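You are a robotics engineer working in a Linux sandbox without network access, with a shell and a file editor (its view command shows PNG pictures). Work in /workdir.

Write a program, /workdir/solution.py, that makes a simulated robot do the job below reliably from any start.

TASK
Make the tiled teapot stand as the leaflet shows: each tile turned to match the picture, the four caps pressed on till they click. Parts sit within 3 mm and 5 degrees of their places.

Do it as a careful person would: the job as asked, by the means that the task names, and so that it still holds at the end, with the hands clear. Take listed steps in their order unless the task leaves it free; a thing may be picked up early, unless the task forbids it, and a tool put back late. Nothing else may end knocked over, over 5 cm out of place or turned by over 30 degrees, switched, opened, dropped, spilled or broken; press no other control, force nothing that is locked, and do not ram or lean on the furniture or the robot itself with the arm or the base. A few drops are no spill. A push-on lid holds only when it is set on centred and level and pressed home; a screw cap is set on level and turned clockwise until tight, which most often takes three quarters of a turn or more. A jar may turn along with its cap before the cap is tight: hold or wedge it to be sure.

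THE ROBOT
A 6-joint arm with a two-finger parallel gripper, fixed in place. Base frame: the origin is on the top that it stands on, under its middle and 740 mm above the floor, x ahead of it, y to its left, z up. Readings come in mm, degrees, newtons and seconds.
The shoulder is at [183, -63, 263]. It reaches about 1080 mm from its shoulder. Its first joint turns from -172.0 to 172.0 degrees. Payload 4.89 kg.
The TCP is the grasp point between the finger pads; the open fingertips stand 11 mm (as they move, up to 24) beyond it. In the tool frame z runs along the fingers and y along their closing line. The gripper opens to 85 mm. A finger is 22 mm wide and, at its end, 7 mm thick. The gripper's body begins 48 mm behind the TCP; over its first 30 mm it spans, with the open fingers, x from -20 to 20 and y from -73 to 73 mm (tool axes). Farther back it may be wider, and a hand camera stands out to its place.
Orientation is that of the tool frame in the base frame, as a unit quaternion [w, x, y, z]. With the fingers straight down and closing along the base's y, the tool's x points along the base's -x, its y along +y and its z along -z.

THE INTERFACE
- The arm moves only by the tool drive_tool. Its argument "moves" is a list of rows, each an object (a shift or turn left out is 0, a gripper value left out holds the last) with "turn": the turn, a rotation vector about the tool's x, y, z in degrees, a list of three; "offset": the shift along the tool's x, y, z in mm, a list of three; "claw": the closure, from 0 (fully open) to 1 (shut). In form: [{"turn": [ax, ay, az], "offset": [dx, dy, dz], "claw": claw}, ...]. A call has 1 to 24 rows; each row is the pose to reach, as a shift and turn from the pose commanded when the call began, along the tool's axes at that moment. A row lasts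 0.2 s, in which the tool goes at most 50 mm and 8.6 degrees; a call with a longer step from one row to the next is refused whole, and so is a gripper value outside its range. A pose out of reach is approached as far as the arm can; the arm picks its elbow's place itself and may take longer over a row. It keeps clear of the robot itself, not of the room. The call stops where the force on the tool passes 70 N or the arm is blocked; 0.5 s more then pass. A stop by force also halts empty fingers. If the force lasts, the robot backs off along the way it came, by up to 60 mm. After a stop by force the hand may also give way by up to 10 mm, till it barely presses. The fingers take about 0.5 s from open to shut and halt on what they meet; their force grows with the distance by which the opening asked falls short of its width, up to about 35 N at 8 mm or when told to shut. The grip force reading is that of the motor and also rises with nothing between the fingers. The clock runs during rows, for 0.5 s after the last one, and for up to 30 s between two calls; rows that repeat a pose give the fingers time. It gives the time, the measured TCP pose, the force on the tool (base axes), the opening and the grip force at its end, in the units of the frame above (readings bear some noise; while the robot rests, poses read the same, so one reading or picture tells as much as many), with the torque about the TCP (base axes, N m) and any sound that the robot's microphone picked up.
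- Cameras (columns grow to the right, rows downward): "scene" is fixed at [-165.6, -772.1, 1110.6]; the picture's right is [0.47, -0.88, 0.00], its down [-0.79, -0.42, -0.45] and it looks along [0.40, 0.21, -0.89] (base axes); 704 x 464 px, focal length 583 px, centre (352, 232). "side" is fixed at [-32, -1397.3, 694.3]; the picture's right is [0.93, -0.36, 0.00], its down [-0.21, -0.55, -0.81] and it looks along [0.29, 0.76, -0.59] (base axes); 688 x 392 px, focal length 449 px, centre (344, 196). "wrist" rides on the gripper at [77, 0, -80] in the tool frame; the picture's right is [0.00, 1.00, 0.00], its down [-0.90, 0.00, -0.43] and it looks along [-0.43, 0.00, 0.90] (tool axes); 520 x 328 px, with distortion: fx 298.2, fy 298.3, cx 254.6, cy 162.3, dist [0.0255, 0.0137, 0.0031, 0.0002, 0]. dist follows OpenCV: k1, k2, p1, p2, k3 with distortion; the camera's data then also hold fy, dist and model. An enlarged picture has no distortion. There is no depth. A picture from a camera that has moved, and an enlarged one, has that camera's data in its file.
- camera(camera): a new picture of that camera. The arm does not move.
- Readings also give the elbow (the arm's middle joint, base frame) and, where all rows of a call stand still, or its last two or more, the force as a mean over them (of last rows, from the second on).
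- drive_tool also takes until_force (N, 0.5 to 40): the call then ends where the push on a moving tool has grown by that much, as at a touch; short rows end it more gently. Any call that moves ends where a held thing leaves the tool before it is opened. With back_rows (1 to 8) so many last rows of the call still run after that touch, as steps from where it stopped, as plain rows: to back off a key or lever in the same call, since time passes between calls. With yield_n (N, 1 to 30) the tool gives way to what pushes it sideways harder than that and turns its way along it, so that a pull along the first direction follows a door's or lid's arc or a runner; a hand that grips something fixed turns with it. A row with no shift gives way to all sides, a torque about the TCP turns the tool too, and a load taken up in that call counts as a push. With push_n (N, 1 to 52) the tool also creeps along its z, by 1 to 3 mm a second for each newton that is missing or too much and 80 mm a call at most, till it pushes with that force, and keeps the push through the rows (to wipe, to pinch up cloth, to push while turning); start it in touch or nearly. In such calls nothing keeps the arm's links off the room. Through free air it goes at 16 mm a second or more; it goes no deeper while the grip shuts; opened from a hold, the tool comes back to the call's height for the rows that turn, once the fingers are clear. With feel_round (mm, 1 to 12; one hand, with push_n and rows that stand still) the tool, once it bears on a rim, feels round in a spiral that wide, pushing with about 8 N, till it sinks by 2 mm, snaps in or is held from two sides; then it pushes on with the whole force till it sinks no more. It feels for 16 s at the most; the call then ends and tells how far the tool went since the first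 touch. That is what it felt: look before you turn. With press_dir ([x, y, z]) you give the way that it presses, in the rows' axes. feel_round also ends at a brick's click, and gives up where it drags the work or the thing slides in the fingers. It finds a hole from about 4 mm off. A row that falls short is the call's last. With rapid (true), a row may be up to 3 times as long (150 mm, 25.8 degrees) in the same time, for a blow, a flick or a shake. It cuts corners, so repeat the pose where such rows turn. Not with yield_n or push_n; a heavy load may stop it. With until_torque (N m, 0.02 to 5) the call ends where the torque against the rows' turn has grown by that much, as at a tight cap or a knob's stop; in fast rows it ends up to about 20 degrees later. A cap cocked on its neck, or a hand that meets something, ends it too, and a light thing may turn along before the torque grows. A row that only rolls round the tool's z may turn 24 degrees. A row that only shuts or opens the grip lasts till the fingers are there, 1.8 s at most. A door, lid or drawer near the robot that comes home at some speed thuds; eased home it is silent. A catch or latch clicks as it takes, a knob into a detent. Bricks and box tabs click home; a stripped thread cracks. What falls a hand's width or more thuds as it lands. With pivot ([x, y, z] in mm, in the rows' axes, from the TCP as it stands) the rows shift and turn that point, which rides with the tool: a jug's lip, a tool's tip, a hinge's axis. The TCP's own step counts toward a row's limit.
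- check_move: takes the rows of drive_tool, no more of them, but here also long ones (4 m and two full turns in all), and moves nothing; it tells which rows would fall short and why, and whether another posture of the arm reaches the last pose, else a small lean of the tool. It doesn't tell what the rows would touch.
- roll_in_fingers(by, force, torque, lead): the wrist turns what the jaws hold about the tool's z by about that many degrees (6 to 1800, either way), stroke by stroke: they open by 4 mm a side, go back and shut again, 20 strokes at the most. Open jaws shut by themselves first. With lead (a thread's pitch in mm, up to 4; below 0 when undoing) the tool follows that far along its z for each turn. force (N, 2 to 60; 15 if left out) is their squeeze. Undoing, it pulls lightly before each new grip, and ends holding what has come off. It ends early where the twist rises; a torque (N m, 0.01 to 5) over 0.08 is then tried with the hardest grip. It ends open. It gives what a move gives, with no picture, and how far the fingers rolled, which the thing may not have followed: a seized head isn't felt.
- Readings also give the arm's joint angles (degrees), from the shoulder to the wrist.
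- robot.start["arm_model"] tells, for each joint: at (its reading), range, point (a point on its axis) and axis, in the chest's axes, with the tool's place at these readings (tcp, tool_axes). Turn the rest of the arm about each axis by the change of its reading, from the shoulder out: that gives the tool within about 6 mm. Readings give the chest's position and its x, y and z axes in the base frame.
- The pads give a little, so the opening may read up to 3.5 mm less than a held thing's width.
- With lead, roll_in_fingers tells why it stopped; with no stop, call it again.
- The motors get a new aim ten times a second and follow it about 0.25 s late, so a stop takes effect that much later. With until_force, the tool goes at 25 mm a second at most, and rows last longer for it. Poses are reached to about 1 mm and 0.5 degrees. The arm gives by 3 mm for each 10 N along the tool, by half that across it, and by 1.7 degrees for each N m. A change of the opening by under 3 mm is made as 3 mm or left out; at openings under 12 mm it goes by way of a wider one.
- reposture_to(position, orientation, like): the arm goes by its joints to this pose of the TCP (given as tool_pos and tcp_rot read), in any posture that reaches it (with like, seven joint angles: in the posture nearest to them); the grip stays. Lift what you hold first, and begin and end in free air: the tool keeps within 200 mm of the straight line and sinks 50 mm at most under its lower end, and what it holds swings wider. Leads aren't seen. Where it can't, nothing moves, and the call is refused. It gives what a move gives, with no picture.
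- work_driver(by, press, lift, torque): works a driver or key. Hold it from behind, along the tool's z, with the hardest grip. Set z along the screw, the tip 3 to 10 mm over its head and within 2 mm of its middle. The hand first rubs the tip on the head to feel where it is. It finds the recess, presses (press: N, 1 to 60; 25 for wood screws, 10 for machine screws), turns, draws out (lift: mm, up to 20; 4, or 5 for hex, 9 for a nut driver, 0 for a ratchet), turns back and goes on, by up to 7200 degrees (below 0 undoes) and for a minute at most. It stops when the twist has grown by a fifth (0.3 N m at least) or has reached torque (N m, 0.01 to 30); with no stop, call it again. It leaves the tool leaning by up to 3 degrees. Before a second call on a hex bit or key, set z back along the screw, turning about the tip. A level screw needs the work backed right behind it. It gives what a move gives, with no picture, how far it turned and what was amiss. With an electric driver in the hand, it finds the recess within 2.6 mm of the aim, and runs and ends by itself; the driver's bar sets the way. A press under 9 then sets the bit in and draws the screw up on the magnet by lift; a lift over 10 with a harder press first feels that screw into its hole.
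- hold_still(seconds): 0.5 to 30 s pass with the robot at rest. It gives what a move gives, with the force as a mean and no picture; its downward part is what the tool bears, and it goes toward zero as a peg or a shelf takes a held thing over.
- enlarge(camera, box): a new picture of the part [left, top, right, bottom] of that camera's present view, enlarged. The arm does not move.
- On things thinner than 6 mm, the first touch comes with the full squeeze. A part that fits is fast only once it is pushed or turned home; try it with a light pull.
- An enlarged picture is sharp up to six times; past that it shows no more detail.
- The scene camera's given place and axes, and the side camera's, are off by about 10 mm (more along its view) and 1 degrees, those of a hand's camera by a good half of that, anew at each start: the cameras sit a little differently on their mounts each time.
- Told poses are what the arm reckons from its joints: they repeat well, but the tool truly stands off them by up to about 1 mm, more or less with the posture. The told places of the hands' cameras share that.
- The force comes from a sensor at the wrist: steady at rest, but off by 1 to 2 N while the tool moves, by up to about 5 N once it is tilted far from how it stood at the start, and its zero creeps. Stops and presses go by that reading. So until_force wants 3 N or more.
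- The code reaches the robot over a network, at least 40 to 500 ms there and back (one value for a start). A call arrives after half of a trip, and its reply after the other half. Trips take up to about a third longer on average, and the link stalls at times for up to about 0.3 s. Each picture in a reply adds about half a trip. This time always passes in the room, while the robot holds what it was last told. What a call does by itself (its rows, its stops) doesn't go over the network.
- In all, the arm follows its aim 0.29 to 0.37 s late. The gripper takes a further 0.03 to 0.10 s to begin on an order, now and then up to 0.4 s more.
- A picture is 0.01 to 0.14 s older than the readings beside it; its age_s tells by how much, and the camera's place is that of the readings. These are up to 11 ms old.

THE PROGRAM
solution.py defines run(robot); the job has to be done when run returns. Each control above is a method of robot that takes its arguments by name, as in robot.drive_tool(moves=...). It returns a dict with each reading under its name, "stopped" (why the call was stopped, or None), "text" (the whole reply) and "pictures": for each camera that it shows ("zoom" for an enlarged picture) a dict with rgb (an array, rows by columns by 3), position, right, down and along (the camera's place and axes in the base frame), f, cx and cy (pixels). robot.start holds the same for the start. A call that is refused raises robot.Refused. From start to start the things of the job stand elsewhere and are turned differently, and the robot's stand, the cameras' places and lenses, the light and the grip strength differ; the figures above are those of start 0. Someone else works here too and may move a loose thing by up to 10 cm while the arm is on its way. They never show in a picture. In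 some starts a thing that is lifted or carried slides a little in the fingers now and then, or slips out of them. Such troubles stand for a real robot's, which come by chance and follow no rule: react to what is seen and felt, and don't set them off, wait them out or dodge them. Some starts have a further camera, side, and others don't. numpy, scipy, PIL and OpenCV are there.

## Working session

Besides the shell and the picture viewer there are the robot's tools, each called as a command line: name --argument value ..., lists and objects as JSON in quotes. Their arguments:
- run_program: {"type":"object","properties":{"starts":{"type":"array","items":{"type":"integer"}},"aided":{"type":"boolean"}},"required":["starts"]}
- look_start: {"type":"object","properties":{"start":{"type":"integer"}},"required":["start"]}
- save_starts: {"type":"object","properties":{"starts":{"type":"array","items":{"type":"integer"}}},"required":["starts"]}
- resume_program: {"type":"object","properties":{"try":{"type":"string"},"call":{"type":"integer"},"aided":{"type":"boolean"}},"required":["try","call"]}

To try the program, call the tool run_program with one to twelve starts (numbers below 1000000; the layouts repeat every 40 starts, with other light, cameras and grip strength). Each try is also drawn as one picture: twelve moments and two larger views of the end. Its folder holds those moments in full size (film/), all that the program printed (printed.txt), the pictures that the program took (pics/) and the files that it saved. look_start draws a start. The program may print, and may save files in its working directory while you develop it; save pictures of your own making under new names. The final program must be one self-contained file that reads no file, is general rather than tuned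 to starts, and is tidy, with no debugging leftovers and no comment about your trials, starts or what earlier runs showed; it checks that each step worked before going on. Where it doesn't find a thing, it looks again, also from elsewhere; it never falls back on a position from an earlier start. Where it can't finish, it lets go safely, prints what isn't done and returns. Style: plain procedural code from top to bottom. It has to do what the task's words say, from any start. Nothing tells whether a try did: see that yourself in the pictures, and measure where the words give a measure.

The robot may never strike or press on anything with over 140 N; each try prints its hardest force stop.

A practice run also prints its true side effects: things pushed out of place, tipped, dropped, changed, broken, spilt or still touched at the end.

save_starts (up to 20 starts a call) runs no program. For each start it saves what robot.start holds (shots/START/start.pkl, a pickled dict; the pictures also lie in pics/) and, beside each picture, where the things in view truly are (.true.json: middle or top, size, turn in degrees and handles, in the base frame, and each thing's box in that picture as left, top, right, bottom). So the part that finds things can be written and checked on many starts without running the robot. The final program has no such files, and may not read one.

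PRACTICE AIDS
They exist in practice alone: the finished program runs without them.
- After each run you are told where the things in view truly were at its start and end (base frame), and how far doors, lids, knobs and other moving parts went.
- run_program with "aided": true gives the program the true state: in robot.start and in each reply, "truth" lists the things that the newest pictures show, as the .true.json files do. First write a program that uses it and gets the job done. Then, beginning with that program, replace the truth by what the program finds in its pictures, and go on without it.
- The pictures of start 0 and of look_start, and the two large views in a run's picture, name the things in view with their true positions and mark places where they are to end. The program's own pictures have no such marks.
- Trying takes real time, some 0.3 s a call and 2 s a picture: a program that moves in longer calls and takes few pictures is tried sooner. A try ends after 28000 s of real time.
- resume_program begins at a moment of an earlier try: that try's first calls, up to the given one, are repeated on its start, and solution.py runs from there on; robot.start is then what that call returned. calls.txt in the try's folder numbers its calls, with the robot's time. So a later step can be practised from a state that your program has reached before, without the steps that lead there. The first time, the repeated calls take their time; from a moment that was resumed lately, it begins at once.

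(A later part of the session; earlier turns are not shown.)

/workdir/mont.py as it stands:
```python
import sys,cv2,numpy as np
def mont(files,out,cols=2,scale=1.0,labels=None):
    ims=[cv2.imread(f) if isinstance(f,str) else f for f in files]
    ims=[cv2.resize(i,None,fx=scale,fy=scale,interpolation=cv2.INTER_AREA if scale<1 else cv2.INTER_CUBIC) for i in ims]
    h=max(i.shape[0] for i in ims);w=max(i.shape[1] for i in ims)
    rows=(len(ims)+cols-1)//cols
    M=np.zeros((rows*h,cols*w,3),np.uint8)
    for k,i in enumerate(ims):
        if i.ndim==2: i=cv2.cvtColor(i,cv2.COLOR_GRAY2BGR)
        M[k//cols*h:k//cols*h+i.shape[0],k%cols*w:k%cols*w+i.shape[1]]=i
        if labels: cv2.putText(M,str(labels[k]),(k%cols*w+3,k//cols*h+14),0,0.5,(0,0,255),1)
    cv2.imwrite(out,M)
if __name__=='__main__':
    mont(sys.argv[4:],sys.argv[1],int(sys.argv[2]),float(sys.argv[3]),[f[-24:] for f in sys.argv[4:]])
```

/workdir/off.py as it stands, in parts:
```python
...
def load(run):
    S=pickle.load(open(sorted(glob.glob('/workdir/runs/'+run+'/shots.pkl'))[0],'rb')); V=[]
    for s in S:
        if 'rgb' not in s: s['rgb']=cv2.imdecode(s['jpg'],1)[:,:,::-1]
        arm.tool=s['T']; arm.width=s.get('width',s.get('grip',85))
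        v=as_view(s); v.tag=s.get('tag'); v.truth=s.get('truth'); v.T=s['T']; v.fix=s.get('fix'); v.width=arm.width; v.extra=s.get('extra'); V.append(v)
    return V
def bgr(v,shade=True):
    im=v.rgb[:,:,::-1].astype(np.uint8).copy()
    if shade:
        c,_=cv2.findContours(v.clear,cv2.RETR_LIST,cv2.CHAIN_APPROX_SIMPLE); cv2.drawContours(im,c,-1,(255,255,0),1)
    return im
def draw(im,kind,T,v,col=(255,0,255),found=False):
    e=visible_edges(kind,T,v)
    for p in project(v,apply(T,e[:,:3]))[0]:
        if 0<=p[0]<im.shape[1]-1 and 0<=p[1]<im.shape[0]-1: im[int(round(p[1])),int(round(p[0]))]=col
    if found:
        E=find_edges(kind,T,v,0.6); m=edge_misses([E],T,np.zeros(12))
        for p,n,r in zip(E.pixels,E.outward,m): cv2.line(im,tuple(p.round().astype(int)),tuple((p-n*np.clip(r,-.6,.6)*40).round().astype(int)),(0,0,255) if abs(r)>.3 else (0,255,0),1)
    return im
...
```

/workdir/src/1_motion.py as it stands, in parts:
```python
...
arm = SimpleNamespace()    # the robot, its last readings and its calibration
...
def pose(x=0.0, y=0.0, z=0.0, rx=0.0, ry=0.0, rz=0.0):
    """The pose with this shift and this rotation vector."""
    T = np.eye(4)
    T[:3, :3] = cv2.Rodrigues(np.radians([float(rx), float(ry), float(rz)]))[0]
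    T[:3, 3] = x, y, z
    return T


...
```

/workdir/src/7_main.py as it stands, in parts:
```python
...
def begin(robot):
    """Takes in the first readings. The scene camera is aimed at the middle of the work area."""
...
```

run_program --starts '[16]' --aided true

```text
start 16: the program ran to its end; ended at 354 s after 393 calls; force stops 0; side effects: ts rail0 is still touched; picture: runs/010_start16/film.png
truly, at the start (base frame, mm): slate base middle [330.0, -537.0, 18.0], turned -86.0 degrees; flower tile middle [346.0, -330.0, 16.0], turned -75.0 degrees; border tile middle [220.0, -174.0, 16.0], turned -2.0 degrees; corner tile middle [375.0, -242.0, 16.0], turned -95.0 degrees; border tile middle [309.0, -135.0, 16.0], turned 87.0 degrees; corner tile middle [220.0, -260.0, 16.0], turned 2.0 degrees; border tile middle [420.0, -384.0, 16.0], turned -157.0 degrees; corner tile middle [310.0, -260.0, 16.0], turned 88.0 degrees; border tile middle [433.0, -178.0, 16.0], turned 94.0 degrees; corner tile middle [220.0, -346.0, 16.0], turned -178.0 degrees; frame rail middle [263.0, -837.0, 16.0], turned -91.0 degrees; frame rail middle [315.0, -838.0, 16.0], turned -91.0 degrees; frame rail middle [372.0, -839.0, 16.0], turned -91.0 degrees; frame rail middle [424.0, -840.0, 16.0], turned -91.0 degrees; corner cap middle [124.0, -767.0, 6.0], turned -161.0 degrees; corner cap middle [228.0, -837.0, 15.0], turned -68.0 degrees
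truly, at the end (base frame, mm): slate base middle [330.0, -537.0, 18.0], turned -86.0 degrees; flower tile middle [346.0, -330.0, 16.0], turned -75.0 degrees; border tile middle [220.0, -174.0, 16.0], turned -2.0 degrees; corner tile middle [375.0, -242.0, 16.0], turned -95.0 degrees; border tile middle [309.0, -135.0, 16.0], turned 87.0 degrees; corner tile middle [220.0, -260.0, 16.0], turned 2.0 degrees; border tile middle [420.0, -384.0, 16.0], turned -157.0 degrees; corner tile middle [310.0, -260.0, 16.0], turned 88.0 degrees; border tile middle [433.0, -178.0, 16.0], turned 94.0 degrees; corner tile middle [220.0, -346.0, 16.0], turned -178.0 degrees; frame rail middle [144.0, -438.0, 264.0], turned -121.0 degrees; frame rail middle [315.0, -838.0, 16.0], turned -91.0 degrees; frame rail middle [372.0, -839.0, 16.0], turned -91.0 degrees; frame rail middle [424.0, -840.0, 16.0], turned -91.0 degrees; corner cap middle [124.0, -767.0, 6.0], turned -161.0 degrees; corner cap middle [228.0, -837.0, 15.0], turned -68.0 degrees
Trying again: the rail does not sit well in the fingers.
Trying again: there is no free place on the table.
Trying again: there is no free place on the table.
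Trying again: there is no free place on the table.
Trying again: there is no free place on the table.
Trying again: there is no free place on the table.
Not done: a rail could not be put in.
```

```bash
cd /workdir && cat runs/010*/log.txt | cut -c1-260; cat > show.py <<'E'
"""python show.py RUN 'indices' cols scale [found]"""
from off import *
V=load(sys.argv[1]+'*'); idx=[i for i in eval(sys.argv[2]) if i<len(V)]; ims=[]
for i in idx:
    v=V[i]; arm.camera_fix=v.fix if v.fix is not None else np.eye(4); im=bgr(v)
    if v.extra is not None and len(sys.argv)>5: draw(im,*v.extra,v,found=sys.argv[5]=='f')
    ims.append(im)
mont(ims,'tmp/a.png',int(sys.argv[3]),float(sys.argv[4]),[f"{i} {V[i].tag}" for i in idx])
E
python show.py 010 'range(0,40)' 6 0.55
```

```text
[  20|  3] check: [ -43.13 -374.04  330.  ] (row 2: the arm would meet the robot's body; short by 16.0 mm and 3.0 degrees; no clear posture reaches the last pose from here; it does with the tool turned by [14.0, 27.0, 0.0] degrees about the base axes)
[  20|  3] check: [ -43.13 -374.04  330.  ] (row 2: the arm would meet the robot's body; short by 16.0 mm and 3.0 degrees; no clear posture reaches the last pose from here; it does with the tool turned by [14.0, 27.0, 0.0] degrees about the base axes)
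[  20|  3] check: [ -93.16 -416.66  330.  ] (row 2: the arm would meet the robot's body; short by 19.0 mm and 1.0 degrees; no clear posture reaches the last pose from here; it does with the tool turned by [14.0, 27.0, 0.0] degrees about the base axes)
[  20|  3] check: [ -93.16 -416.66  330.  ] (row 2: the arm would meet the robot's body; short by 25.0 mm and 1.0 degrees; no clear posture reaches the last pose from here; it does with the tool turned by [14.0, 27.0, 0.0] degrees about the base axes)
[  20|  3] check: [ -37.89 -308.53  330.  ] (row 5: the arm would meet the robot's body; short by 8.0 mm and 4.0 degrees; no clear posture reaches the last pose from here; it does with the tool turned by [-27.0, 14.0, 0.0] degrees about the base axes)
[  20|  3] check: [ -37.89 -308.53  330.  ] (row 5: the arm would meet the robot's body; short by 3.0 mm and 2.0 degrees; no clear posture reaches the last pose from here; it does with the tool turned by [-27.0, 14.0, 0.0] degrees about the base axes)
[  20|  3] check: [-158.67 -411.42  330.  ] (row 2: the arm would meet the robot's body; short by 22.0 mm and 4.0 degrees; no clear posture reaches the last pose from here)
[  20|  3] check: [-158.67 -411.42  330.  ] (row 2: the arm would meet the robot's body; short by 14.0 mm and 3.0 degrees; no clear posture reaches the last pose from here)
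[  20|  3] check: [ -80.51 -258.5   330.  ] (row 9: the arm would meet the robot's body; short by 7.0 mm and 5.0 degrees; no clear posture reaches the last pose from here; it does with the tool turned by [-5.0, 14.0, 0.0] degrees about the base axes)
[  20|  3] check: [ -80.51 -258.5   330.  ] (row 13: the arm would meet the robot's body; short by 8.0 mm and 6.0 degrees; no clear posture reaches the last pose from here; it does with the tool turned by [-5.0, 14.0, 0.0] degrees about the base axes)
[  20|  3] check: [ -69.5  -423.23  330.  ] (row 2: the arm would meet the robot's body; short by 30.0 mm and 5.0 degrees; no clear posture reaches the last pose from here; it does with the tool turned by [13.0, 26.0, 5.0] degrees about the base axes)
[  20|  3] check: [ -69.5  -423.23  330.  ] (row 2: the arm would meet the robot's body; short by 31.0 mm and 5.0 degrees; no clear posture reaches the last pose from here; it does with the tool turned by [13.0, 26.0, 5.0] degrees about the base axes)
[  20|  3] check: [-201.29 -361.39  330.  ] (row 5: the arm would meet the robot's body; short by 13.0 mm and 11.0 degrees; no clear posture reaches the last pose from here; it does with the tool turned by [-14.0, -5.0, 0.0] degrees about the base axes)
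[  20|  3] check: [-201.29 -361.39  330.  ] (row 6: the arm would meet the robot's body; short by 9.0 mm and 7.0 degrees; no clear posture reaches the last pose from here; it does with the tool turned by [-14.0, -5.0, 0.0] degrees about the base axes)
[  20|  3] check: [-119.09 -465.03  330.  ] (row 2: the arm would meet the robot's body; short by 30.0 mm and 1.0 degrees; no clear posture reaches the last pose from here; it does with the tool turned by [13.0, 26.0, 5.0] degrees about the base axes)
[  20|  3] check: [-119.09 -465.03  330.  ] (row 2: the arm would meet the robot's body; short by 28.0 mm and 1.0 degrees; no clear posture reaches the last pose from here; it does with the tool turned by [13.0, 26.0, 5.0] degrees about the base axes)
[  20|  3] check: [-146.02 -253.26  330.  ] (row 7: the arm would meet the robot's body; short by 7.0 mm and 5.0 degrees; no clear posture reaches the last pose from here; it does with the tool turned by [9.0, -29.0, 0.0] degrees about the base axes)
[  20|  3] check: [-146.02 -253.26  330.  ] (row 12: the arm would meet the robot's body; short by 10.0 mm and 7.0 degrees; no clear posture reaches the last pose from here; it does with the tool turned by [9.0, -29.0, 0.0] degrees about the base axes)
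[  20|  3] check: [ -64.69 -358.52  330.  ] (row 4: the arm would meet the robot's body; short by 15.0 mm and 7.0 degrees; no clear posture reaches the last pose from here)
[  20|  3] check: [ -64.69 -358.52  330.  ] (row 4: the arm would meet the robot's body; short by 15.0 mm and 6.0 degrees; no clear posture reaches the last pose from here)
[  20|  3] check: [-196.05 -295.87  330.  ] (row 6: the arm would meet the robot's body; short by 17.0 mm and 13.0 degrees; no clear posture reaches the last pose from here; it does with the tool turned by [5.0, -14.0, 0.0] degrees about the base axes)
[  20|  3] check: [-196.05 -295.87  330.  ] (row 9: the arm would meet the robot's body; short by 21.0 mm and 16.0 degrees; no clear posture reaches the last pose from here; it does with the tool turned by [5.0, -14.0, 0.0] degrees about the base axes)
[  20|  3] check: [-184.42 -459.43  330.  ] (row 2: the arm would meet the robot's body; short by 30.0 mm and 5.0 degrees; no clear posture reaches the last pose from here; it does with the tool turned by [28.0, 9.0, 4.0] degrees about the base axes)
[  20|  3] check: [-184.42 -459.43  330.  ] (row 2: the arm would meet the robot's body; short by 25.0 mm and 4.0 degrees; no clear posture reaches the last pose from here; it does with the tool turned by [28.0, 9.0, 4.0] degrees about the base axes)
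[  20|  3] check: [-107.48 -308.81  331.28] (row 5: the arm would meet the robot's body; short by 8.0 mm and 5.0 degrees; no clear posture reaches the last pose from here; it does with the tool turned by [-13.0, -26.0, -5.0] degrees about the base axes)
[  20|  3] check: [-107.48 -308.81  331.28] (row 6: the arm would meet the robot's body; short by 11.0 mm and 6.0 degrees; no clear posture reaches the last pose from here; it does with the tool turned by [-13.0, -26.0, -5.0] degrees about the base axes)
[  20|  3] check: [ -95.1  -470.97  330.  ] (row 2: the arm would meet the robot's body; short by 29.0 mm and 4.0 degrees; no clear posture reaches the last pose from here; it does with the tool turned by [13.0, -7.0, 0.0] degrees about the base axes)
[  20|  3] check: [ -95.1  -470.97  330.  ] (row 2: the arm would meet the robot's body; short by 31.0 mm and 4.0 degrees; no clear posture reaches the last pose from here; it does with the tool turned by [13.0, -7.0, 0.0] degrees about the base axes)
[  20|  3] check: [-227.21 -409.72  330.  ] (row 4: the arm would meet the robot's body; short by 9.0 mm and 7.0 degrees; no clear posture reaches the last pose from here; it does with the tool turned by [-28.0, -9.0, -4.0] degrees about the base axes)
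[  20|  3] check: [-227.21 -409.72  330.  ] (row 4: the arm would meet the robot's body; short by 5.0 mm and 3.0 degrees; no clear posture reaches the last pose from here; it does with the tool turned by [-28.0, -9.0, -4.0] degrees about the base axes)
[  20|  3] check: [-143.38 -510.33  330.  ] (row 2: the arm would meet the robot's body; short by 36.0 mm and 2.0 degrees; no clear posture reaches the last pose from here)
[  20|  3] check: [-143.38 -510.33  330.  ] (row 2: the arm would meet the robot's body; short by 35.0 mm and 2.0 degrees; no clear posture reaches the last pose from here)
[  20|  3] check: [-172.8  -303.22  330.  ] (row 5: the arm would meet the robot's body; short by 14.0 mm and 10.0 degrees; no clear posture reaches the last pose from here; it does with the tool turned by [-7.0, -13.0, -3.0] degrees about the base axes)
[  20|  3] check: [-172.8  -303.22  330.  ] (row 6: the arm would meet the robot's body; short by 10.0 mm and 6.0 degrees; no clear posture reaches the last pose from here; it does with the tool turned by [-7.0, -13.0, -3.0] degrees about the base axes)
[  20|  3] check: [ -91.57 -408.65  330.  ] (row 3: the arm would meet the robot's body; short by 13.0 mm and 5.0 degrees; no clear posture reaches the last pose from here; it does with the tool turned by [13.0, 25.0, 10.0] degrees about the base axes)
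[  20|  3] check: [ -91.57 -408.65  330.  ] (row 3: the arm would meet the robot's body; short by 14.0 mm and 5.0 degrees; no clear posture reaches the last pose from here; it does with the tool turned by [13.0, 25.0, 10.0] degrees about the base axes)
[  20|  3] check: [-222.4  -345.02  330.  ] (row 5: the arm would meet the robot's body; short by 22.0 mm and 16.0 degrees; no clear posture reaches the last pose from here; it does with the tool turned by [-7.0, -13.0, -3.0] degrees about the base axes)
[  20|  3] check: [-222.4  -345.02  330.  ] (row 5: the arm would meet the robot's body; short by 11.0 mm and 7.0 degrees; no clear posture reaches the last pose from here; it does with the tool turned by [-7.0, -13.0, -3.0] degrees about the base axes)
[  20|  3] check: [-208.15 -503.69  330.  ] (row 2: the arm would meet the robot's body; short by 28.0 mm and 4.0 degrees; another posture of the arm reaches the last pose)
[  20|  3] check: [-208.15 -503.69  330.  ] (row 2: the arm would meet the robot's body; short by 33.0 mm and 5.0 degrees; another posture of the arm reaches the last pose)
[  20|  3] check: [-208.15 -503.69  330.  ] (row 2: the arm would meet the robot's body; short by 32.0 mm and 2.0 degrees; another posture of the arm reaches the last pose)
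[  20|  3] check: [-208.15 -503.69  330.  ] (row 3: the arm would meet the robot's body; short by 12.0 mm and 4.0 degrees; another posture of the arm reaches the last pose)
[  20|  3] check: [-208.15 -503.69  330.  ] (row 2: the arm would meet the robot's body; short by 33.0 mm and 2.0 degrees; another posture of the arm reaches the last pose)
[  20|  3] check: [-208.15 -503.69  330.  ] (row 2: the arm would meet the robot's body; short by 32.0 mm and 2.0 degrees; another posture of the arm reaches the last pose)
[  20|  3] check: [-208.15 -503.69  330.  ] (row 2: the arm would meet the robot's body; short by 31.0 mm and 4.0 degrees; another posture of the arm reaches the last pose)
[  20|  3] check: [-208.15 -503.69  330.  ] (row 2: the arm would meet the robot's body; short by 26.0 mm and 3.0 degrees; another posture of the arm reaches the last pose)
[  20|  3] check: [-208.15 -503.69  330.  ] (row 2: the arm would meet the robot's body; short by 31.0 mm and 1.0 degrees; another posture of the arm reaches the last pose)
[  20|  3] check: [-208.15 -503.69  330.  ] (row 3: the arm would meet the robot's body; short by 13.0 mm and 4.0 degrees; another posture of the arm reaches the last pose)
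[  20|  3] check: [-208.15 -503.69  330.  ] (row 2: the arm would meet the robot's body; short by 29.0 mm and 1.0 degrees; another posture of the arm reaches the last pose)
[  20|  3] check: [-208.15 -503.69  330.  ] (row 2: the arm would meet the robot's body; short by 29.0 mm and 1.0 degrees; another posture of the arm reaches the last pose)
[  20|  3] check: [-208.15 -503.69  330.  ] (row 2: the arm would meet the robot's body; short by 27.0 mm and 2.0 degrees; another posture of the arm reaches the last pose)
[  20|  3] check: [-208.15 -503.69  330.  ] (row 2: the arm would meet the robot's body; short by 33.0 mm and 3.0 degrees; another posture of the arm reaches the last pose)
[  20|  3] check: [-208.15 -503.69  330.  ] (row 2: the arm would meet the robot's body; short by 32.0 mm and 1.0 degrees; another posture of the arm reaches the last pose)
[  20|  3] check: [-208.15 -503.69  330.  ] (row 2: the arm would meet the robot's body; short by 30.0 mm and 1.0 degrees; another posture of the arm reaches the last pose)
[  20|  3] check: [-208.15 -503.69  330.  ] (row 2: the arm would meet the robot's body; short by 32.0 mm and 1.0 degrees; another posture of the arm reaches the last pose)
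[  20|  3] check: [-208.15 -503.69  330.  ] (row 2: the arm would meet the robot's body; short by 6.0 mm and 1.0 degrees; another posture of the arm reaches the last pose)
[  20|  3] check: [-208.15 -503.69  330.  ] (row 2: the arm would meet the robot's body; short by 9.0 mm and 1.0 degrees; another posture of the arm reaches the last pose)
[  20|  3] check: [-208.15 -503.69  330.  ] (row 2: the arm would meet the robot's body; short by 8.0 mm and 0.0 degrees; another posture of the arm reaches the last pose)
[  20|  3] check: [-134.87 -359.9   331.24] (row 4: the arm would meet the robot's body; short by 10.0 mm and 5.0 degrees; no clear posture reaches the last pose from here)
[  20|  3] check: [-134.87 -359.9   331.24] (row 4: the arm would meet the robot's body; short by 9.0 mm and 4.0 degrees; no clear posture reaches the last pose from here)
[  20|  3] check: [-119.14 -515.8   330.  ] (row 2: the arm would meet the robot's body; short by 33.0 mm and 5.0 degrees; another posture of the arm reaches the last pose)
[  20|  3] check: [-119.14 -515.8   330.  ] (row 2: the arm would meet the robot's body; short by 37.0 mm and 5.0 degrees; another posture of the arm reaches the last pose)
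[  20|  3] check: [-119.14 -515.8   330.  ] (row 2: the arm would meet the robot's body; short by 38.0 mm and 3.0 degrees; another posture of the arm reaches the last pose)
[  20|  3] check: [-119.14 -515.8   330.  ] (row 2: the arm would meet the robot's body; short by 38.0 mm and 3.0 degrees; another posture of the arm reaches the last pose)
[  20|  3] check: [-119.14 -515.8   330.  ] (row 3: the arm would meet the robot's body; short by 22.0 mm and 6.0 degrees; another posture of the arm reaches the last pose)
[  20|  3] check: [-119.14 -515.8   330.  ] (row 2: the arm would meet the robot's body; short by 5.0 mm and 1.0 degrees; another posture of the arm reaches the last pose)
[  20|  3] check: [-119.14 -515.8   330.  ] (row 2: the arm would meet the robot's body; short by 37.0 mm and 3.0 degrees; another posture of the arm reaches the last pose)
[  20|  3] check: [-119.14 -515.8   330.  ] (row 2: the arm would meet the robot's body; short by 38.0 mm and 3.0 degrees; another posture of the arm reaches the last pose)
[  20|  3] check: [-119.14 -515.8   330.  ] (row 2: the arm would meet the robot's body; short by 30.0 mm and 4.0 degrees; another posture of the arm reaches the last pose)
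[  20|  3] check: [-119.14 -515.8   330.  ] (row 2: the arm would meet the robot's body; short by 30.0 mm and 3.0 degrees; another posture of the arm reaches the last pose)
[  20|  3] check: [-119.14 -515.8   330.  ] (row 2: the arm would meet the robot's body; short by 32.0 mm and 2.0 degrees; another posture of the arm reaches the last pose)
[  20|  3] check: [-119.14 -515.8   330.  ] (row 2: the arm would meet the robot's body; short by 31.0 mm and 2.0 degrees; another posture of the arm reaches the last pose)
[  20|  3] check: [-119.14 -515.8   330.  ] (row 3: the arm would meet the robot's body; short by 23.0 mm and 6.0 degrees; another posture of the arm reaches the last pose)
< truncated lines 74-163 >
...'s body; short by 8.0 mm and 4.0 degrees; no clear posture reaches the last pose from here)
[  20|  3] check: [-171.86 -494.25  330.  ] (row 4: the arm would meet the robot's body; short by 13.0 mm and 6.0 degrees; no clear posture reaches the last pose from here)
[  20|  3] check: [ -54.24 -514.17  330.  ] (row 3: the arm would meet the robot's body; short by 14.0 mm and 3.0 degrees; no clear posture reaches the last pose from here; it does with the tool turned by [15.0, 2.0, -1.0] degrees about the base axes)
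[  20|  3] check: [ -54.24 -514.17  330.  ] (row 3: the arm would meet the robot's body; short by 24.0 mm and 6.0 degrees; no clear posture reaches the last pose from here; it does with the tool turned by [15.0, 2.0, -1.0] degrees about the base axes)
[  20|  3] check: [ -69.31 -577.13  330.  ] (row 2: the arm would meet the robot's body; short by 4.0 mm and 0.0 degrees; no clear posture reaches the last pose from here; it does with the tool turned by [-2.0, 15.0, -2.0] degrees about the base axes)
[  20|  3] check: [ -69.31 -577.13  330.  ] (row 2: the arm would meet the robot's body; short by 22.0 mm and 2.0 degrees; no clear posture reaches the last pose from here; it does with the tool turned by [-2.0, 15.0, -2.0] degrees about the base axes)
[  20|  3] check: [-227.94 -528.52  330.  ] (row 3: the arm would meet the robot's body; short by 4.0 mm and 2.0 degrees; no clear posture reaches the last pose from here; it does with the tool turned by [-9.0, -12.0, 0.0] degrees about the base axes)
[  20|  3] check: [-227.94 -528.52  330.  ] (row 3: the arm would meet the robot's body; short by 7.0 mm and 3.0 degrees; no clear posture reaches the last pose from here; it does with the tool turned by [-9.0, -12.0, 0.0] degrees about the base axes)
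[  20|  3] check: [ -88.72 -458.67  330.  ] (row 5: the arm would meet the robot's body; short by 14.0 mm and 6.0 degrees; no clear posture reaches the last pose from here; it does with the tool turned by [18.0, 24.0, -5.0] degrees about the base axes)
[  20|  3] check: [ -88.72 -458.67  330.  ] (row 4: the arm would meet the robot's body; short by 5.0 mm and 2.0 degrees; no clear posture reaches the last pose from here; it does with the tool turned by [18.0, 24.0, -5.0] degrees about the base axes)
[  20|  3] check: [-243.37 -592.41  330.  ] (row 4: the arm would meet the robot's body; short by 23.0 mm and 13.0 degrees; no clear posture reaches the last pose from here)
[  20|  3] check: [-243.37 -592.41  330.  ] (row 3: the arm would meet the robot's body; short by 4.0 mm and 2.0 degrees; no clear posture reaches the last pose from here)
[  20|  3] check: [-125.12 -610.66  330.  ] (row 2: the arm would meet the robot's body; short by 12.0 mm and 1.0 degrees; no clear posture reaches the last pose from here; it does with the tool turned by [-5.0, 29.0, -5.0] degrees about the base axes)
[  20|  3] check: [-125.12 -610.66  330.  ] (row 2: the arm would meet the robot's body; short by 21.0 mm and 1.0 degrees; no clear posture reaches the last pose from here; it does with the tool turned by [-5.0, 29.0, -5.0] degrees about the base axes)
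[  20|  3] check: [-152.56 -443.12  330.  ] (row 5: the arm would meet the robot's body; short by 4.0 mm and 2.0 degrees; no clear posture reaches the last pose from here)
[  20|  3] check: [-152.56 -443.12  330.  ] (row 5: the arm would meet the robot's body; short by 4.0 mm and 2.0 degrees; no clear posture reaches the last pose from here)
[  20|  3] check: [ -35.82 -465.36  330.  ] (row 5: the arm would meet the robot's body; short by 15.0 mm and 4.0 degrees; no clear posture reaches the last pose from here; it does with the tool turned by [29.0, 4.0, -5.0] degrees about the base axes)
[  20|  3] check: [ -35.82 -465.36  330.  ] (row 4: the arm would meet the robot's body; short by 7.0 mm and 2.0 degrees; no clear posture reaches the last pose from here; it does with the tool turned by [29.0, 4.0, -5.0] degrees about the base axes)
[  20|  3] check: [ -49.85 -525.56  330.  ] (row 3: the arm would meet the robot's body; short by 34.0 mm and 4.0 degrees; no clear posture reaches the last pose from here; it does with the tool turned by [-3.0, 14.0, -4.0] degrees about the base axes)
[  20|  3] check: [ -49.85 -525.56  330.  ] (row 2: the arm would meet the robot's body; short by 9.0 mm and 1.0 degrees; no clear posture reaches the last pose from here; it does with the tool turned by [-3.0, 14.0, -4.0] degrees about the base axes)
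[  20|  3] check: [-208.37 -476.65  330.  ] (row 5: the arm would meet the robot's body; short by 24.0 mm and 14.0 degrees; no clear posture reaches the last pose from here)
[  20|  3] check: [-208.37 -476.65  330.  ] (row 5: the arm would meet the robot's body; short by 25.0 mm and 14.0 degrees; no clear posture reaches the last pose from here)
[  20|  3] check: [ -70.94 -411.55  330.  ] (row 7: the arm would meet the robot's body; short by 6.0 mm and 3.0 degrees; no clear posture reaches the last pose from here)
[  20|  3] check: [ -70.94 -411.55  330.  ] (row 7: the arm would meet the robot's body; short by 7.0 mm and 3.0 degrees; no clear posture reaches the last pose from here)
[  20|  3] check: [-223.44 -539.61  330.  ] (row 4: the arm would meet the robot's body; short by 9.0 mm and 5.0 degrees; no clear posture reaches the last pose from here)
[  20|  3] check: [-223.44 -539.61  330.  ] (row 4: the arm would meet the robot's body; short by 14.0 mm and 8.0 degrees; no clear posture reaches the last pose from here)
[  20|  3] check: [-104.83 -556.9   330.  ] (row 3: the arm would meet the robot's body; short by 35.0 mm and 3.0 degrees; no clear posture reaches the last pose from here; it does with the tool turned by [9.0, 11.0, -5.0] degrees about the base axes)
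[  20|  3] check: [-104.83 -556.9   330.  ] (row 2: the arm would meet the robot's body; short by 15.0 mm and 1.0 degrees; no clear posture reaches the last pose from here; it does with the tool turned by [9.0, 11.0, -5.0] degrees about the base axes)
[  20|  3] check: [-134.65 -395.67  330.  ] (row 7: the arm would meet the robot's body; short by 6.0 mm and 4.0 degrees; no clear posture reaches the last pose from here)
[  20|  3] check: [-134.65 -395.67  330.  ] (row 8: the arm would meet the robot's body; short by 5.0 mm and 3.0 degrees; no clear posture reaches the last pose from here)
[  20|  3] check: [ -19.  -420.8  330. ] (row 8: the arm would meet the robot's body; short by 4.0 mm and 1.0 degrees; no clear posture reaches the last pose from here; it does with the tool turned by [-29.0, -3.0, 7.0] degrees about the base axes)
[  20|  3] check: [ -19.  -420.8  330. ] (row 8: the arm would meet the robot's body; short by 10.0 mm and 4.0 degrees; no clear posture reaches the last pose from here; it does with the tool turned by [-29.0, -3.0, 7.0] degrees about the base axes)
[  20|  3] check: [ -31.34 -476.51  330.  ] (row 4: the arm would meet the robot's body; short by 20.0 mm and 3.0 degrees; no clear posture reaches the last pose from here; it does with the tool turned by [-6.0, 26.0, -13.0] degrees about the base axes)
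[  20|  3] check: [ -31.34 -476.51  330.  ] (row 3: the arm would meet the robot's body; short by 5.0 mm and 1.0 degrees; no clear posture reaches the last pose from here; it does with the tool turned by [-6.0, 26.0, -13.0] degrees about the base axes)
[  20|  3] check: [-189.63 -427.01  330.  ] (row 6: the arm would meet the robot's body; short by 12.0 mm and 8.0 degrees; no clear posture reaches the last pose from here; it does with the tool turned by [-17.0, -23.0, 10.0] degrees about the base axes)
[  20|  3] check: [-189.63 -427.01  330.  ] (row 7: the arm would meet the robot's body; short by 23.0 mm and 14.0 degrees; no clear posture reaches the last pose from here; it does with the tool turned by [-17.0, -23.0, 10.0] degrees about the base axes)
[  20|  3] check: [ -55.18 -369.78  330.  ] (row 16: the arm would meet the robot's body; short by 4.0 mm and 2.0 degrees; no clear posture reaches the last pose from here; it does with the tool turned by [-12.0, 8.0, -2.0] degrees about the base axes)
[  20|  3] check: [ -55.18 -369.78  330.  ] (row 18: the arm would meet the robot's body; short by 5.0 mm and 3.0 degrees; no clear posture reaches the last pose from here; it does with the tool turned by [-12.0, 8.0, -2.0] degrees about the base axes)
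[  20|  3] check: [-203.67 -487.22  330.  ] (row 5: the arm would meet the robot's body; short by 11.0 mm and 8.0 degrees; no clear posture reaches the last pose from here)
[  20|  3] check: [-203.67 -487.22  330.  ] (row 5: the arm would meet the robot's body; short by 11.0 mm and 7.0 degrees; no clear posture reaches the last pose from here)
[  20|  3] check: [ -84.97 -504.27  330.  ] (row 3: the arm would meet the robot's body; short by 26.0 mm and 3.0 degrees; no clear posture reaches the last pose from here; it does with the tool turned by [-6.0, 26.0, -13.0] degrees about the base axes)
[  20|  3] check: [ -84.97 -504.27  330.  ] (row 3: the arm would meet the robot's body; short by 31.0 mm and 3.0 degrees; no clear posture reaches the last pose from here; it does with the tool turned by [-6.0, 26.0, -13.0] degrees about the base axes)
[  20|  3] check: [-118.68 -353.33  330.  ] (row 14: the arm would meet the robot's body; short by 7.0 mm and 4.0 degrees; no clear posture reaches the last pose from here)
[  20|  3] check: [-118.68 -353.33  330.  ] (row 21: the arm would meet the robot's body; short by 9.0 mm and 6.0 degrees; no clear posture reaches the last pose from here)
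[  20|  3] check: [-172.31 -381.1   330.  ] (row 9: the arm would meet the robot's body; short by 18.0 mm and 12.0 degrees; no clear posture reaches the last pose from here; it does with the tool turned by [6.0, -26.0, 13.0] degrees about the base axes)
[  20|  3] check: [-172.31 -381.1   330.  ] (row 12: the arm would meet the robot's body; short by 6.0 mm and 4.0 degrees; no clear posture reaches the last pose from here; it does with the tool turned by [6.0, -26.0, 13.0] degrees about the base axes)
[  20|  3] check: [-184.65 -436.81  330.  ] (row 7: the arm would meet the robot's body; short by 16.0 mm and 12.0 degrees; no clear posture reaches the last pose from here; it does with the tool turned by [-16.0, -21.0, 14.0] degrees about the base axes)
[  20|  3] check: [-184.65 -436.81  330.  ] (row 8: the arm would meet the robot's body; short by 10.0 mm and 7.0 degrees; no clear posture reaches the last pose from here; it does with the tool turned by [-16.0, -21.0, 14.0] degrees about the base axes)
[ 157| 12] base [(0.96, 0.41)] [ 329.12 -536.37    0.      0.      0.      4.42]
[ 157| 12] leaflet [(0.87, 0.44), (0.72, 0.08), (0.54, 0.06)] [ 499.2  -607.39    6.      0.      0.      5.55]
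[ 213| 24] calibrated [ 329.74 -536.59    0.     -0.02    0.08    4.28] 0.65 [-1.93 -0.48  1.53 -0.14  0.13 -0.08] 12
[ 213| 24] calibrated [ 329.74 -536.6    -0.     -0.02    0.09    4.28] 0.65 [-1.93 -0.49  1.53 -0.14  0.13 -0.08] 12
[ 213| 24] ===== rail [  0. -82.]
[ 240| 25] examine rail [ 262.68 -836.4    14.  ] 1.0 [(0.97, 2), (0.87, 52), (0.61, 110)]
[ 244| 27]    lies [(3, np.float64(0.91), 232), (172, np.float64(0.63), 78), (77, np.float64(0.63), 77), (97, np.float64(0.58), 44)]
[ 244| 27]    -> [ 262.69 -836.91   15.96] yaw 88.94 tilt 2.82 q 0.91 | truth off [-0.3  0.1 -0. ] yaw -91.0 tilt 0
[ 244| 27] plan cost 10.89 yaw 88.94 lean 2.82 stance [0. 0. 0.] True room 206.54
[ 250| 28] pregrasp [ 0.5  -0.35 -0.24 -0.09  0.15 -0.01] 0.81
[ 256| 28] gripped 18.0 of 18.0 force [-0.2  0.6  0. ] [ 0.14 -0.35  0.56 -0.23  0.12 -0.09]
[ 257| 29] held [-0.08 -0.34  0.14] [ 0.52 -0.05  0.39] at [ 0.35 -0.05 19.19] q 0.62 w 18.0
[ 257| 29] held [-0.49 -0.78  0.15] [ 0.51 -0.02  0.06] at [ 0.33 -0.02 18.86] q 0.61 w 18.0
[ 257| 29] held [-1.27 -0.97  0.1 ] [ 0.46  0.08 -0.1 ] at [ 0.29  0.08 18.7 ] q 0.6 w 18.0
[ 257| 29] TROUBLE the rail does not sit well in the fingers
[ 257| 29] ===== rail [  0. -82.]
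[ 262| 30] free spot [  69.12 -554.37    0.  ] 0.11 -0.28 0.11
[ 265| 31] free spot [  45.12 -610.37    0.  ] 0.11 -0.28 0.11
[ 265| 31] check: [  49.57 -427.45  283.04] (row 3: the arm would meet the robot's body; short by 6.0 mm and 0.0 degrees; no clear posture reaches the last pose from here; it does with the tool turned by [0.0, 15.0, 0.0] degrees about the base axes)
[ 265| 31] check: [  49.57 -427.45  283.04] (row 3: the arm would meet the robot's body; short by 6.0 mm and 0.0 degrees; no clear posture reaches the last pose from here; it does with the tool turned by [0.0, 15.0, 0.0] degrees about the base axes)
[ 269| 32] free spot [  47.12 -498.37    0.  ] 0.11 -0.28 0.11
[ 273| 33] free spot [ 129.12 -554.37    0.  ] 0.11 -0.28 0.11
[ 276| 34] free spot [   9.12 -558.37    0.  ] 0.11 -0.28 0.11
[ 279| 35] free spot [ 107.12 -498.37    0.  ] 0.11 -0.28 0.11
[ 279| 35] TROUBLE there is no free place on the table
[ 279| 35] ===== rail [  0. -82.]
[ 282| 36] free spot [  69.12 -554.37    0.  ] 0.11 -0.28 0.11
[ 285| 37] free spot [  45.12 -610.37    0.  ] 0.11 -0.28 0.11
[ 288| 38] free spot [  47.12 -498.37    0.  ] 0.11 -0.28 0.11
[ 291| 39] free spot [ 129.12 -554.37    0.  ] 0.11 -0.28 0.11
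[ 294| 40] free spot [   9.12 -558.37    0.  ] 0.11 -0.28 0.11
[ 298| 41] free spot [ 107.12 -498.37    0.  ] 0.11 -0.28 0.11
[ 298| 41] TROUBLE there is no free place on the table
[ 298| 41] ===== rail [  0. -82.]
[ 301| 42] free spot [  69.12 -554.37    0.  ] 0.11 -0.28 0.11
[ 303| 43] free spot [  45.12 -610.37    0.  ] 0.11 -0.28 0.11
[ 307| 44] free spot [  47.12 -498.37    0.  ] 0.11 -0.28 0.11
[ 310| 45] free spot [ 129.12 -554.37    0.  ] 0.11 -0.28 0.11
[ 313| 46] free spot [   9.12 -558.37    0.  ] 0.11 -0.28 0.11
[ 316| 47] free spot [ 107.12 -498.37    0.  ] 0.11 -0.28 0.11
[ 316| 47] TROUBLE there is no free place on the table
[ 316| 47] ===== rail [  0. -82.]
[ 319| 48] free spot [  69.12 -554.37    0.  ] 0.11 -0.28 0.11
[ 322| 49] free spot [  45.12 -610.37    0.  ] 0.11 -0.28 0.11
[ 325| 50] free spot [  47.12 -498.37    0.  ] 0.11 -0.28 0.11
[ 328| 51] free spot [ 129.12 -554.37    0.  ] 0.11 -0.28 0.11
[ 331| 52] free spot [   9.12 -558.37    0.  ] 0.11 -0.28 0.11
[ 335| 53] free spot [ 107.12 -498.37    0.  ] 0.11 -0.28 0.11
[ 335| 53] TROUBLE there is no free place on the table
[ 335| 53] ===== rail [  0. -82.]
[ 338| 54] free spot [  69.12 -554.37    0.  ] 0.11 -0.28 0.11
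[ 340| 55] free spot [  45.12 -610.37    0.  ] 0.11 -0.28 0.11
[ 344| 56] free spot [  47.12 -498.37    0.  ] 0.11 -0.28 0.11
[ 347| 57] free spot [ 129.12 -554.37    0.  ] 0.11 -0.28 0.11
[ 350| 58] free spot [   9.12 -558.37    0.  ] 0.11 -0.28 0.11
[ 353| 59] free spot [ 107.12 -498.37    0.  ] 0.11 -0.28 0.11
[ 353| 59] TROUBLE there is no free place on the table
```

View /workdir/tmp/a.png

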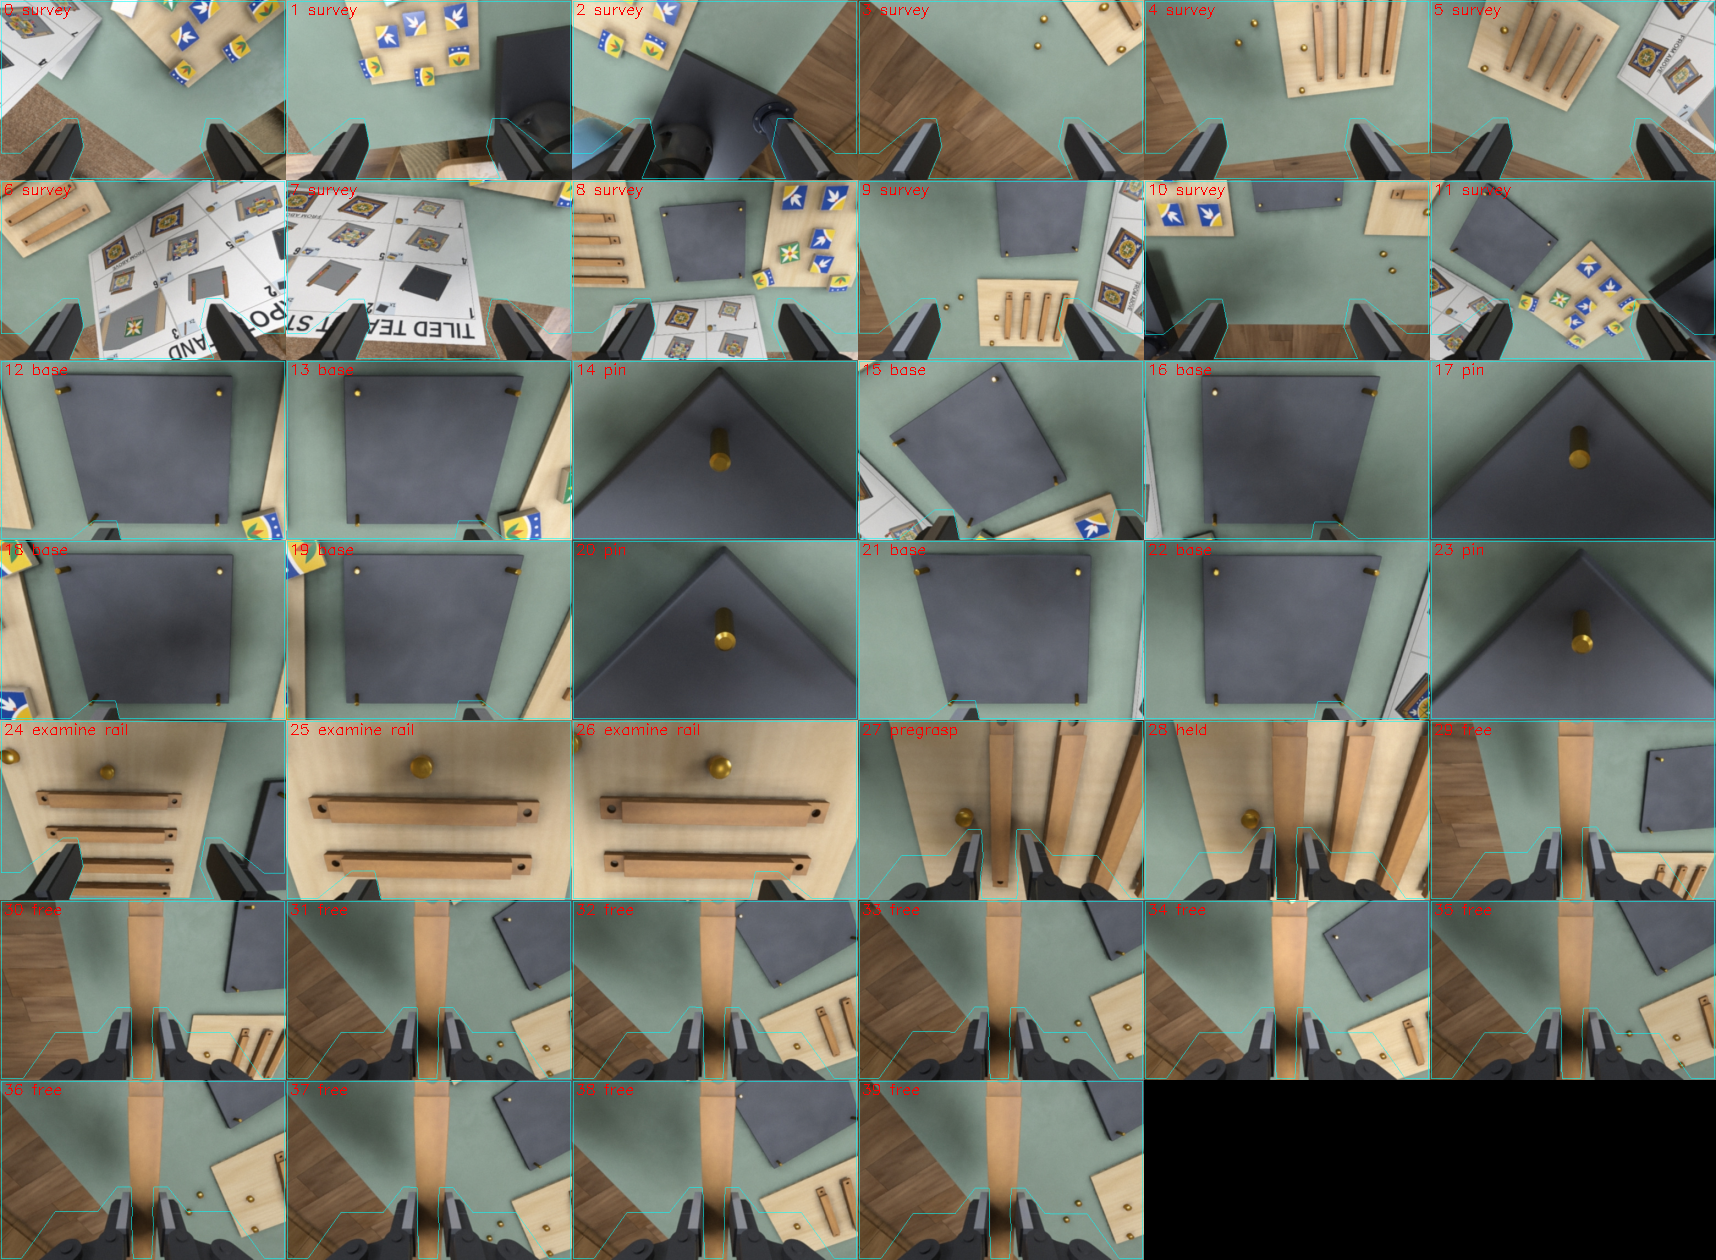

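```bash
cd /workdir && cat > tmp/t13.py <<'E'
from off import *
import re
begin(SimpleNamespace(start=pickle.load(open(f'shots/16/start.pkl','rb'))))
print(arm.model['point'],arm.model['axis'],arm.model['at'])
V=load('010*'); arm.camera_fix=V[24].fix
B=pose(329.74,-536.6,0,-.02,.09,4.28)
ims=[draw(bgr(V[i]),'base',B,V[i],found=True) for i in (12,14,18,23)]
mont(ims,'tmp/a.png',2,1.6)
E
python tmp/t13.py; grep -n check_move runs/010*/calls.txt | head -3 | cut -c1-300
```

```text
[[  60.     0.     0. ]
 [ 189.5   47.7    0. ]
 [ 189.5   47.7    0. ]
 [  81.7  -38.7  422.8]
 [ 214.  -397.7  337.7]
 [ 333.2 -353.8  337.7]
 [ 367.6 -447.6  237.6]] [[ 0.    0.    1.  ]
 [ 0.94  0.35  0.  ]
 [ 0.    0.    0.  ]
 [ 0.94  0.35  0.  ]
 [-0.94 -0.35  0.  ]
 [-0.35  0.94  0.  ]
 [-0.    0.   -1.  ]] [-69.77   5.91   0.    96.62 102.48  90.05 -69.77]
1:1 0.2 s check_move
4:4 4.0 s check_move
7:7 7.7 s check_move
```

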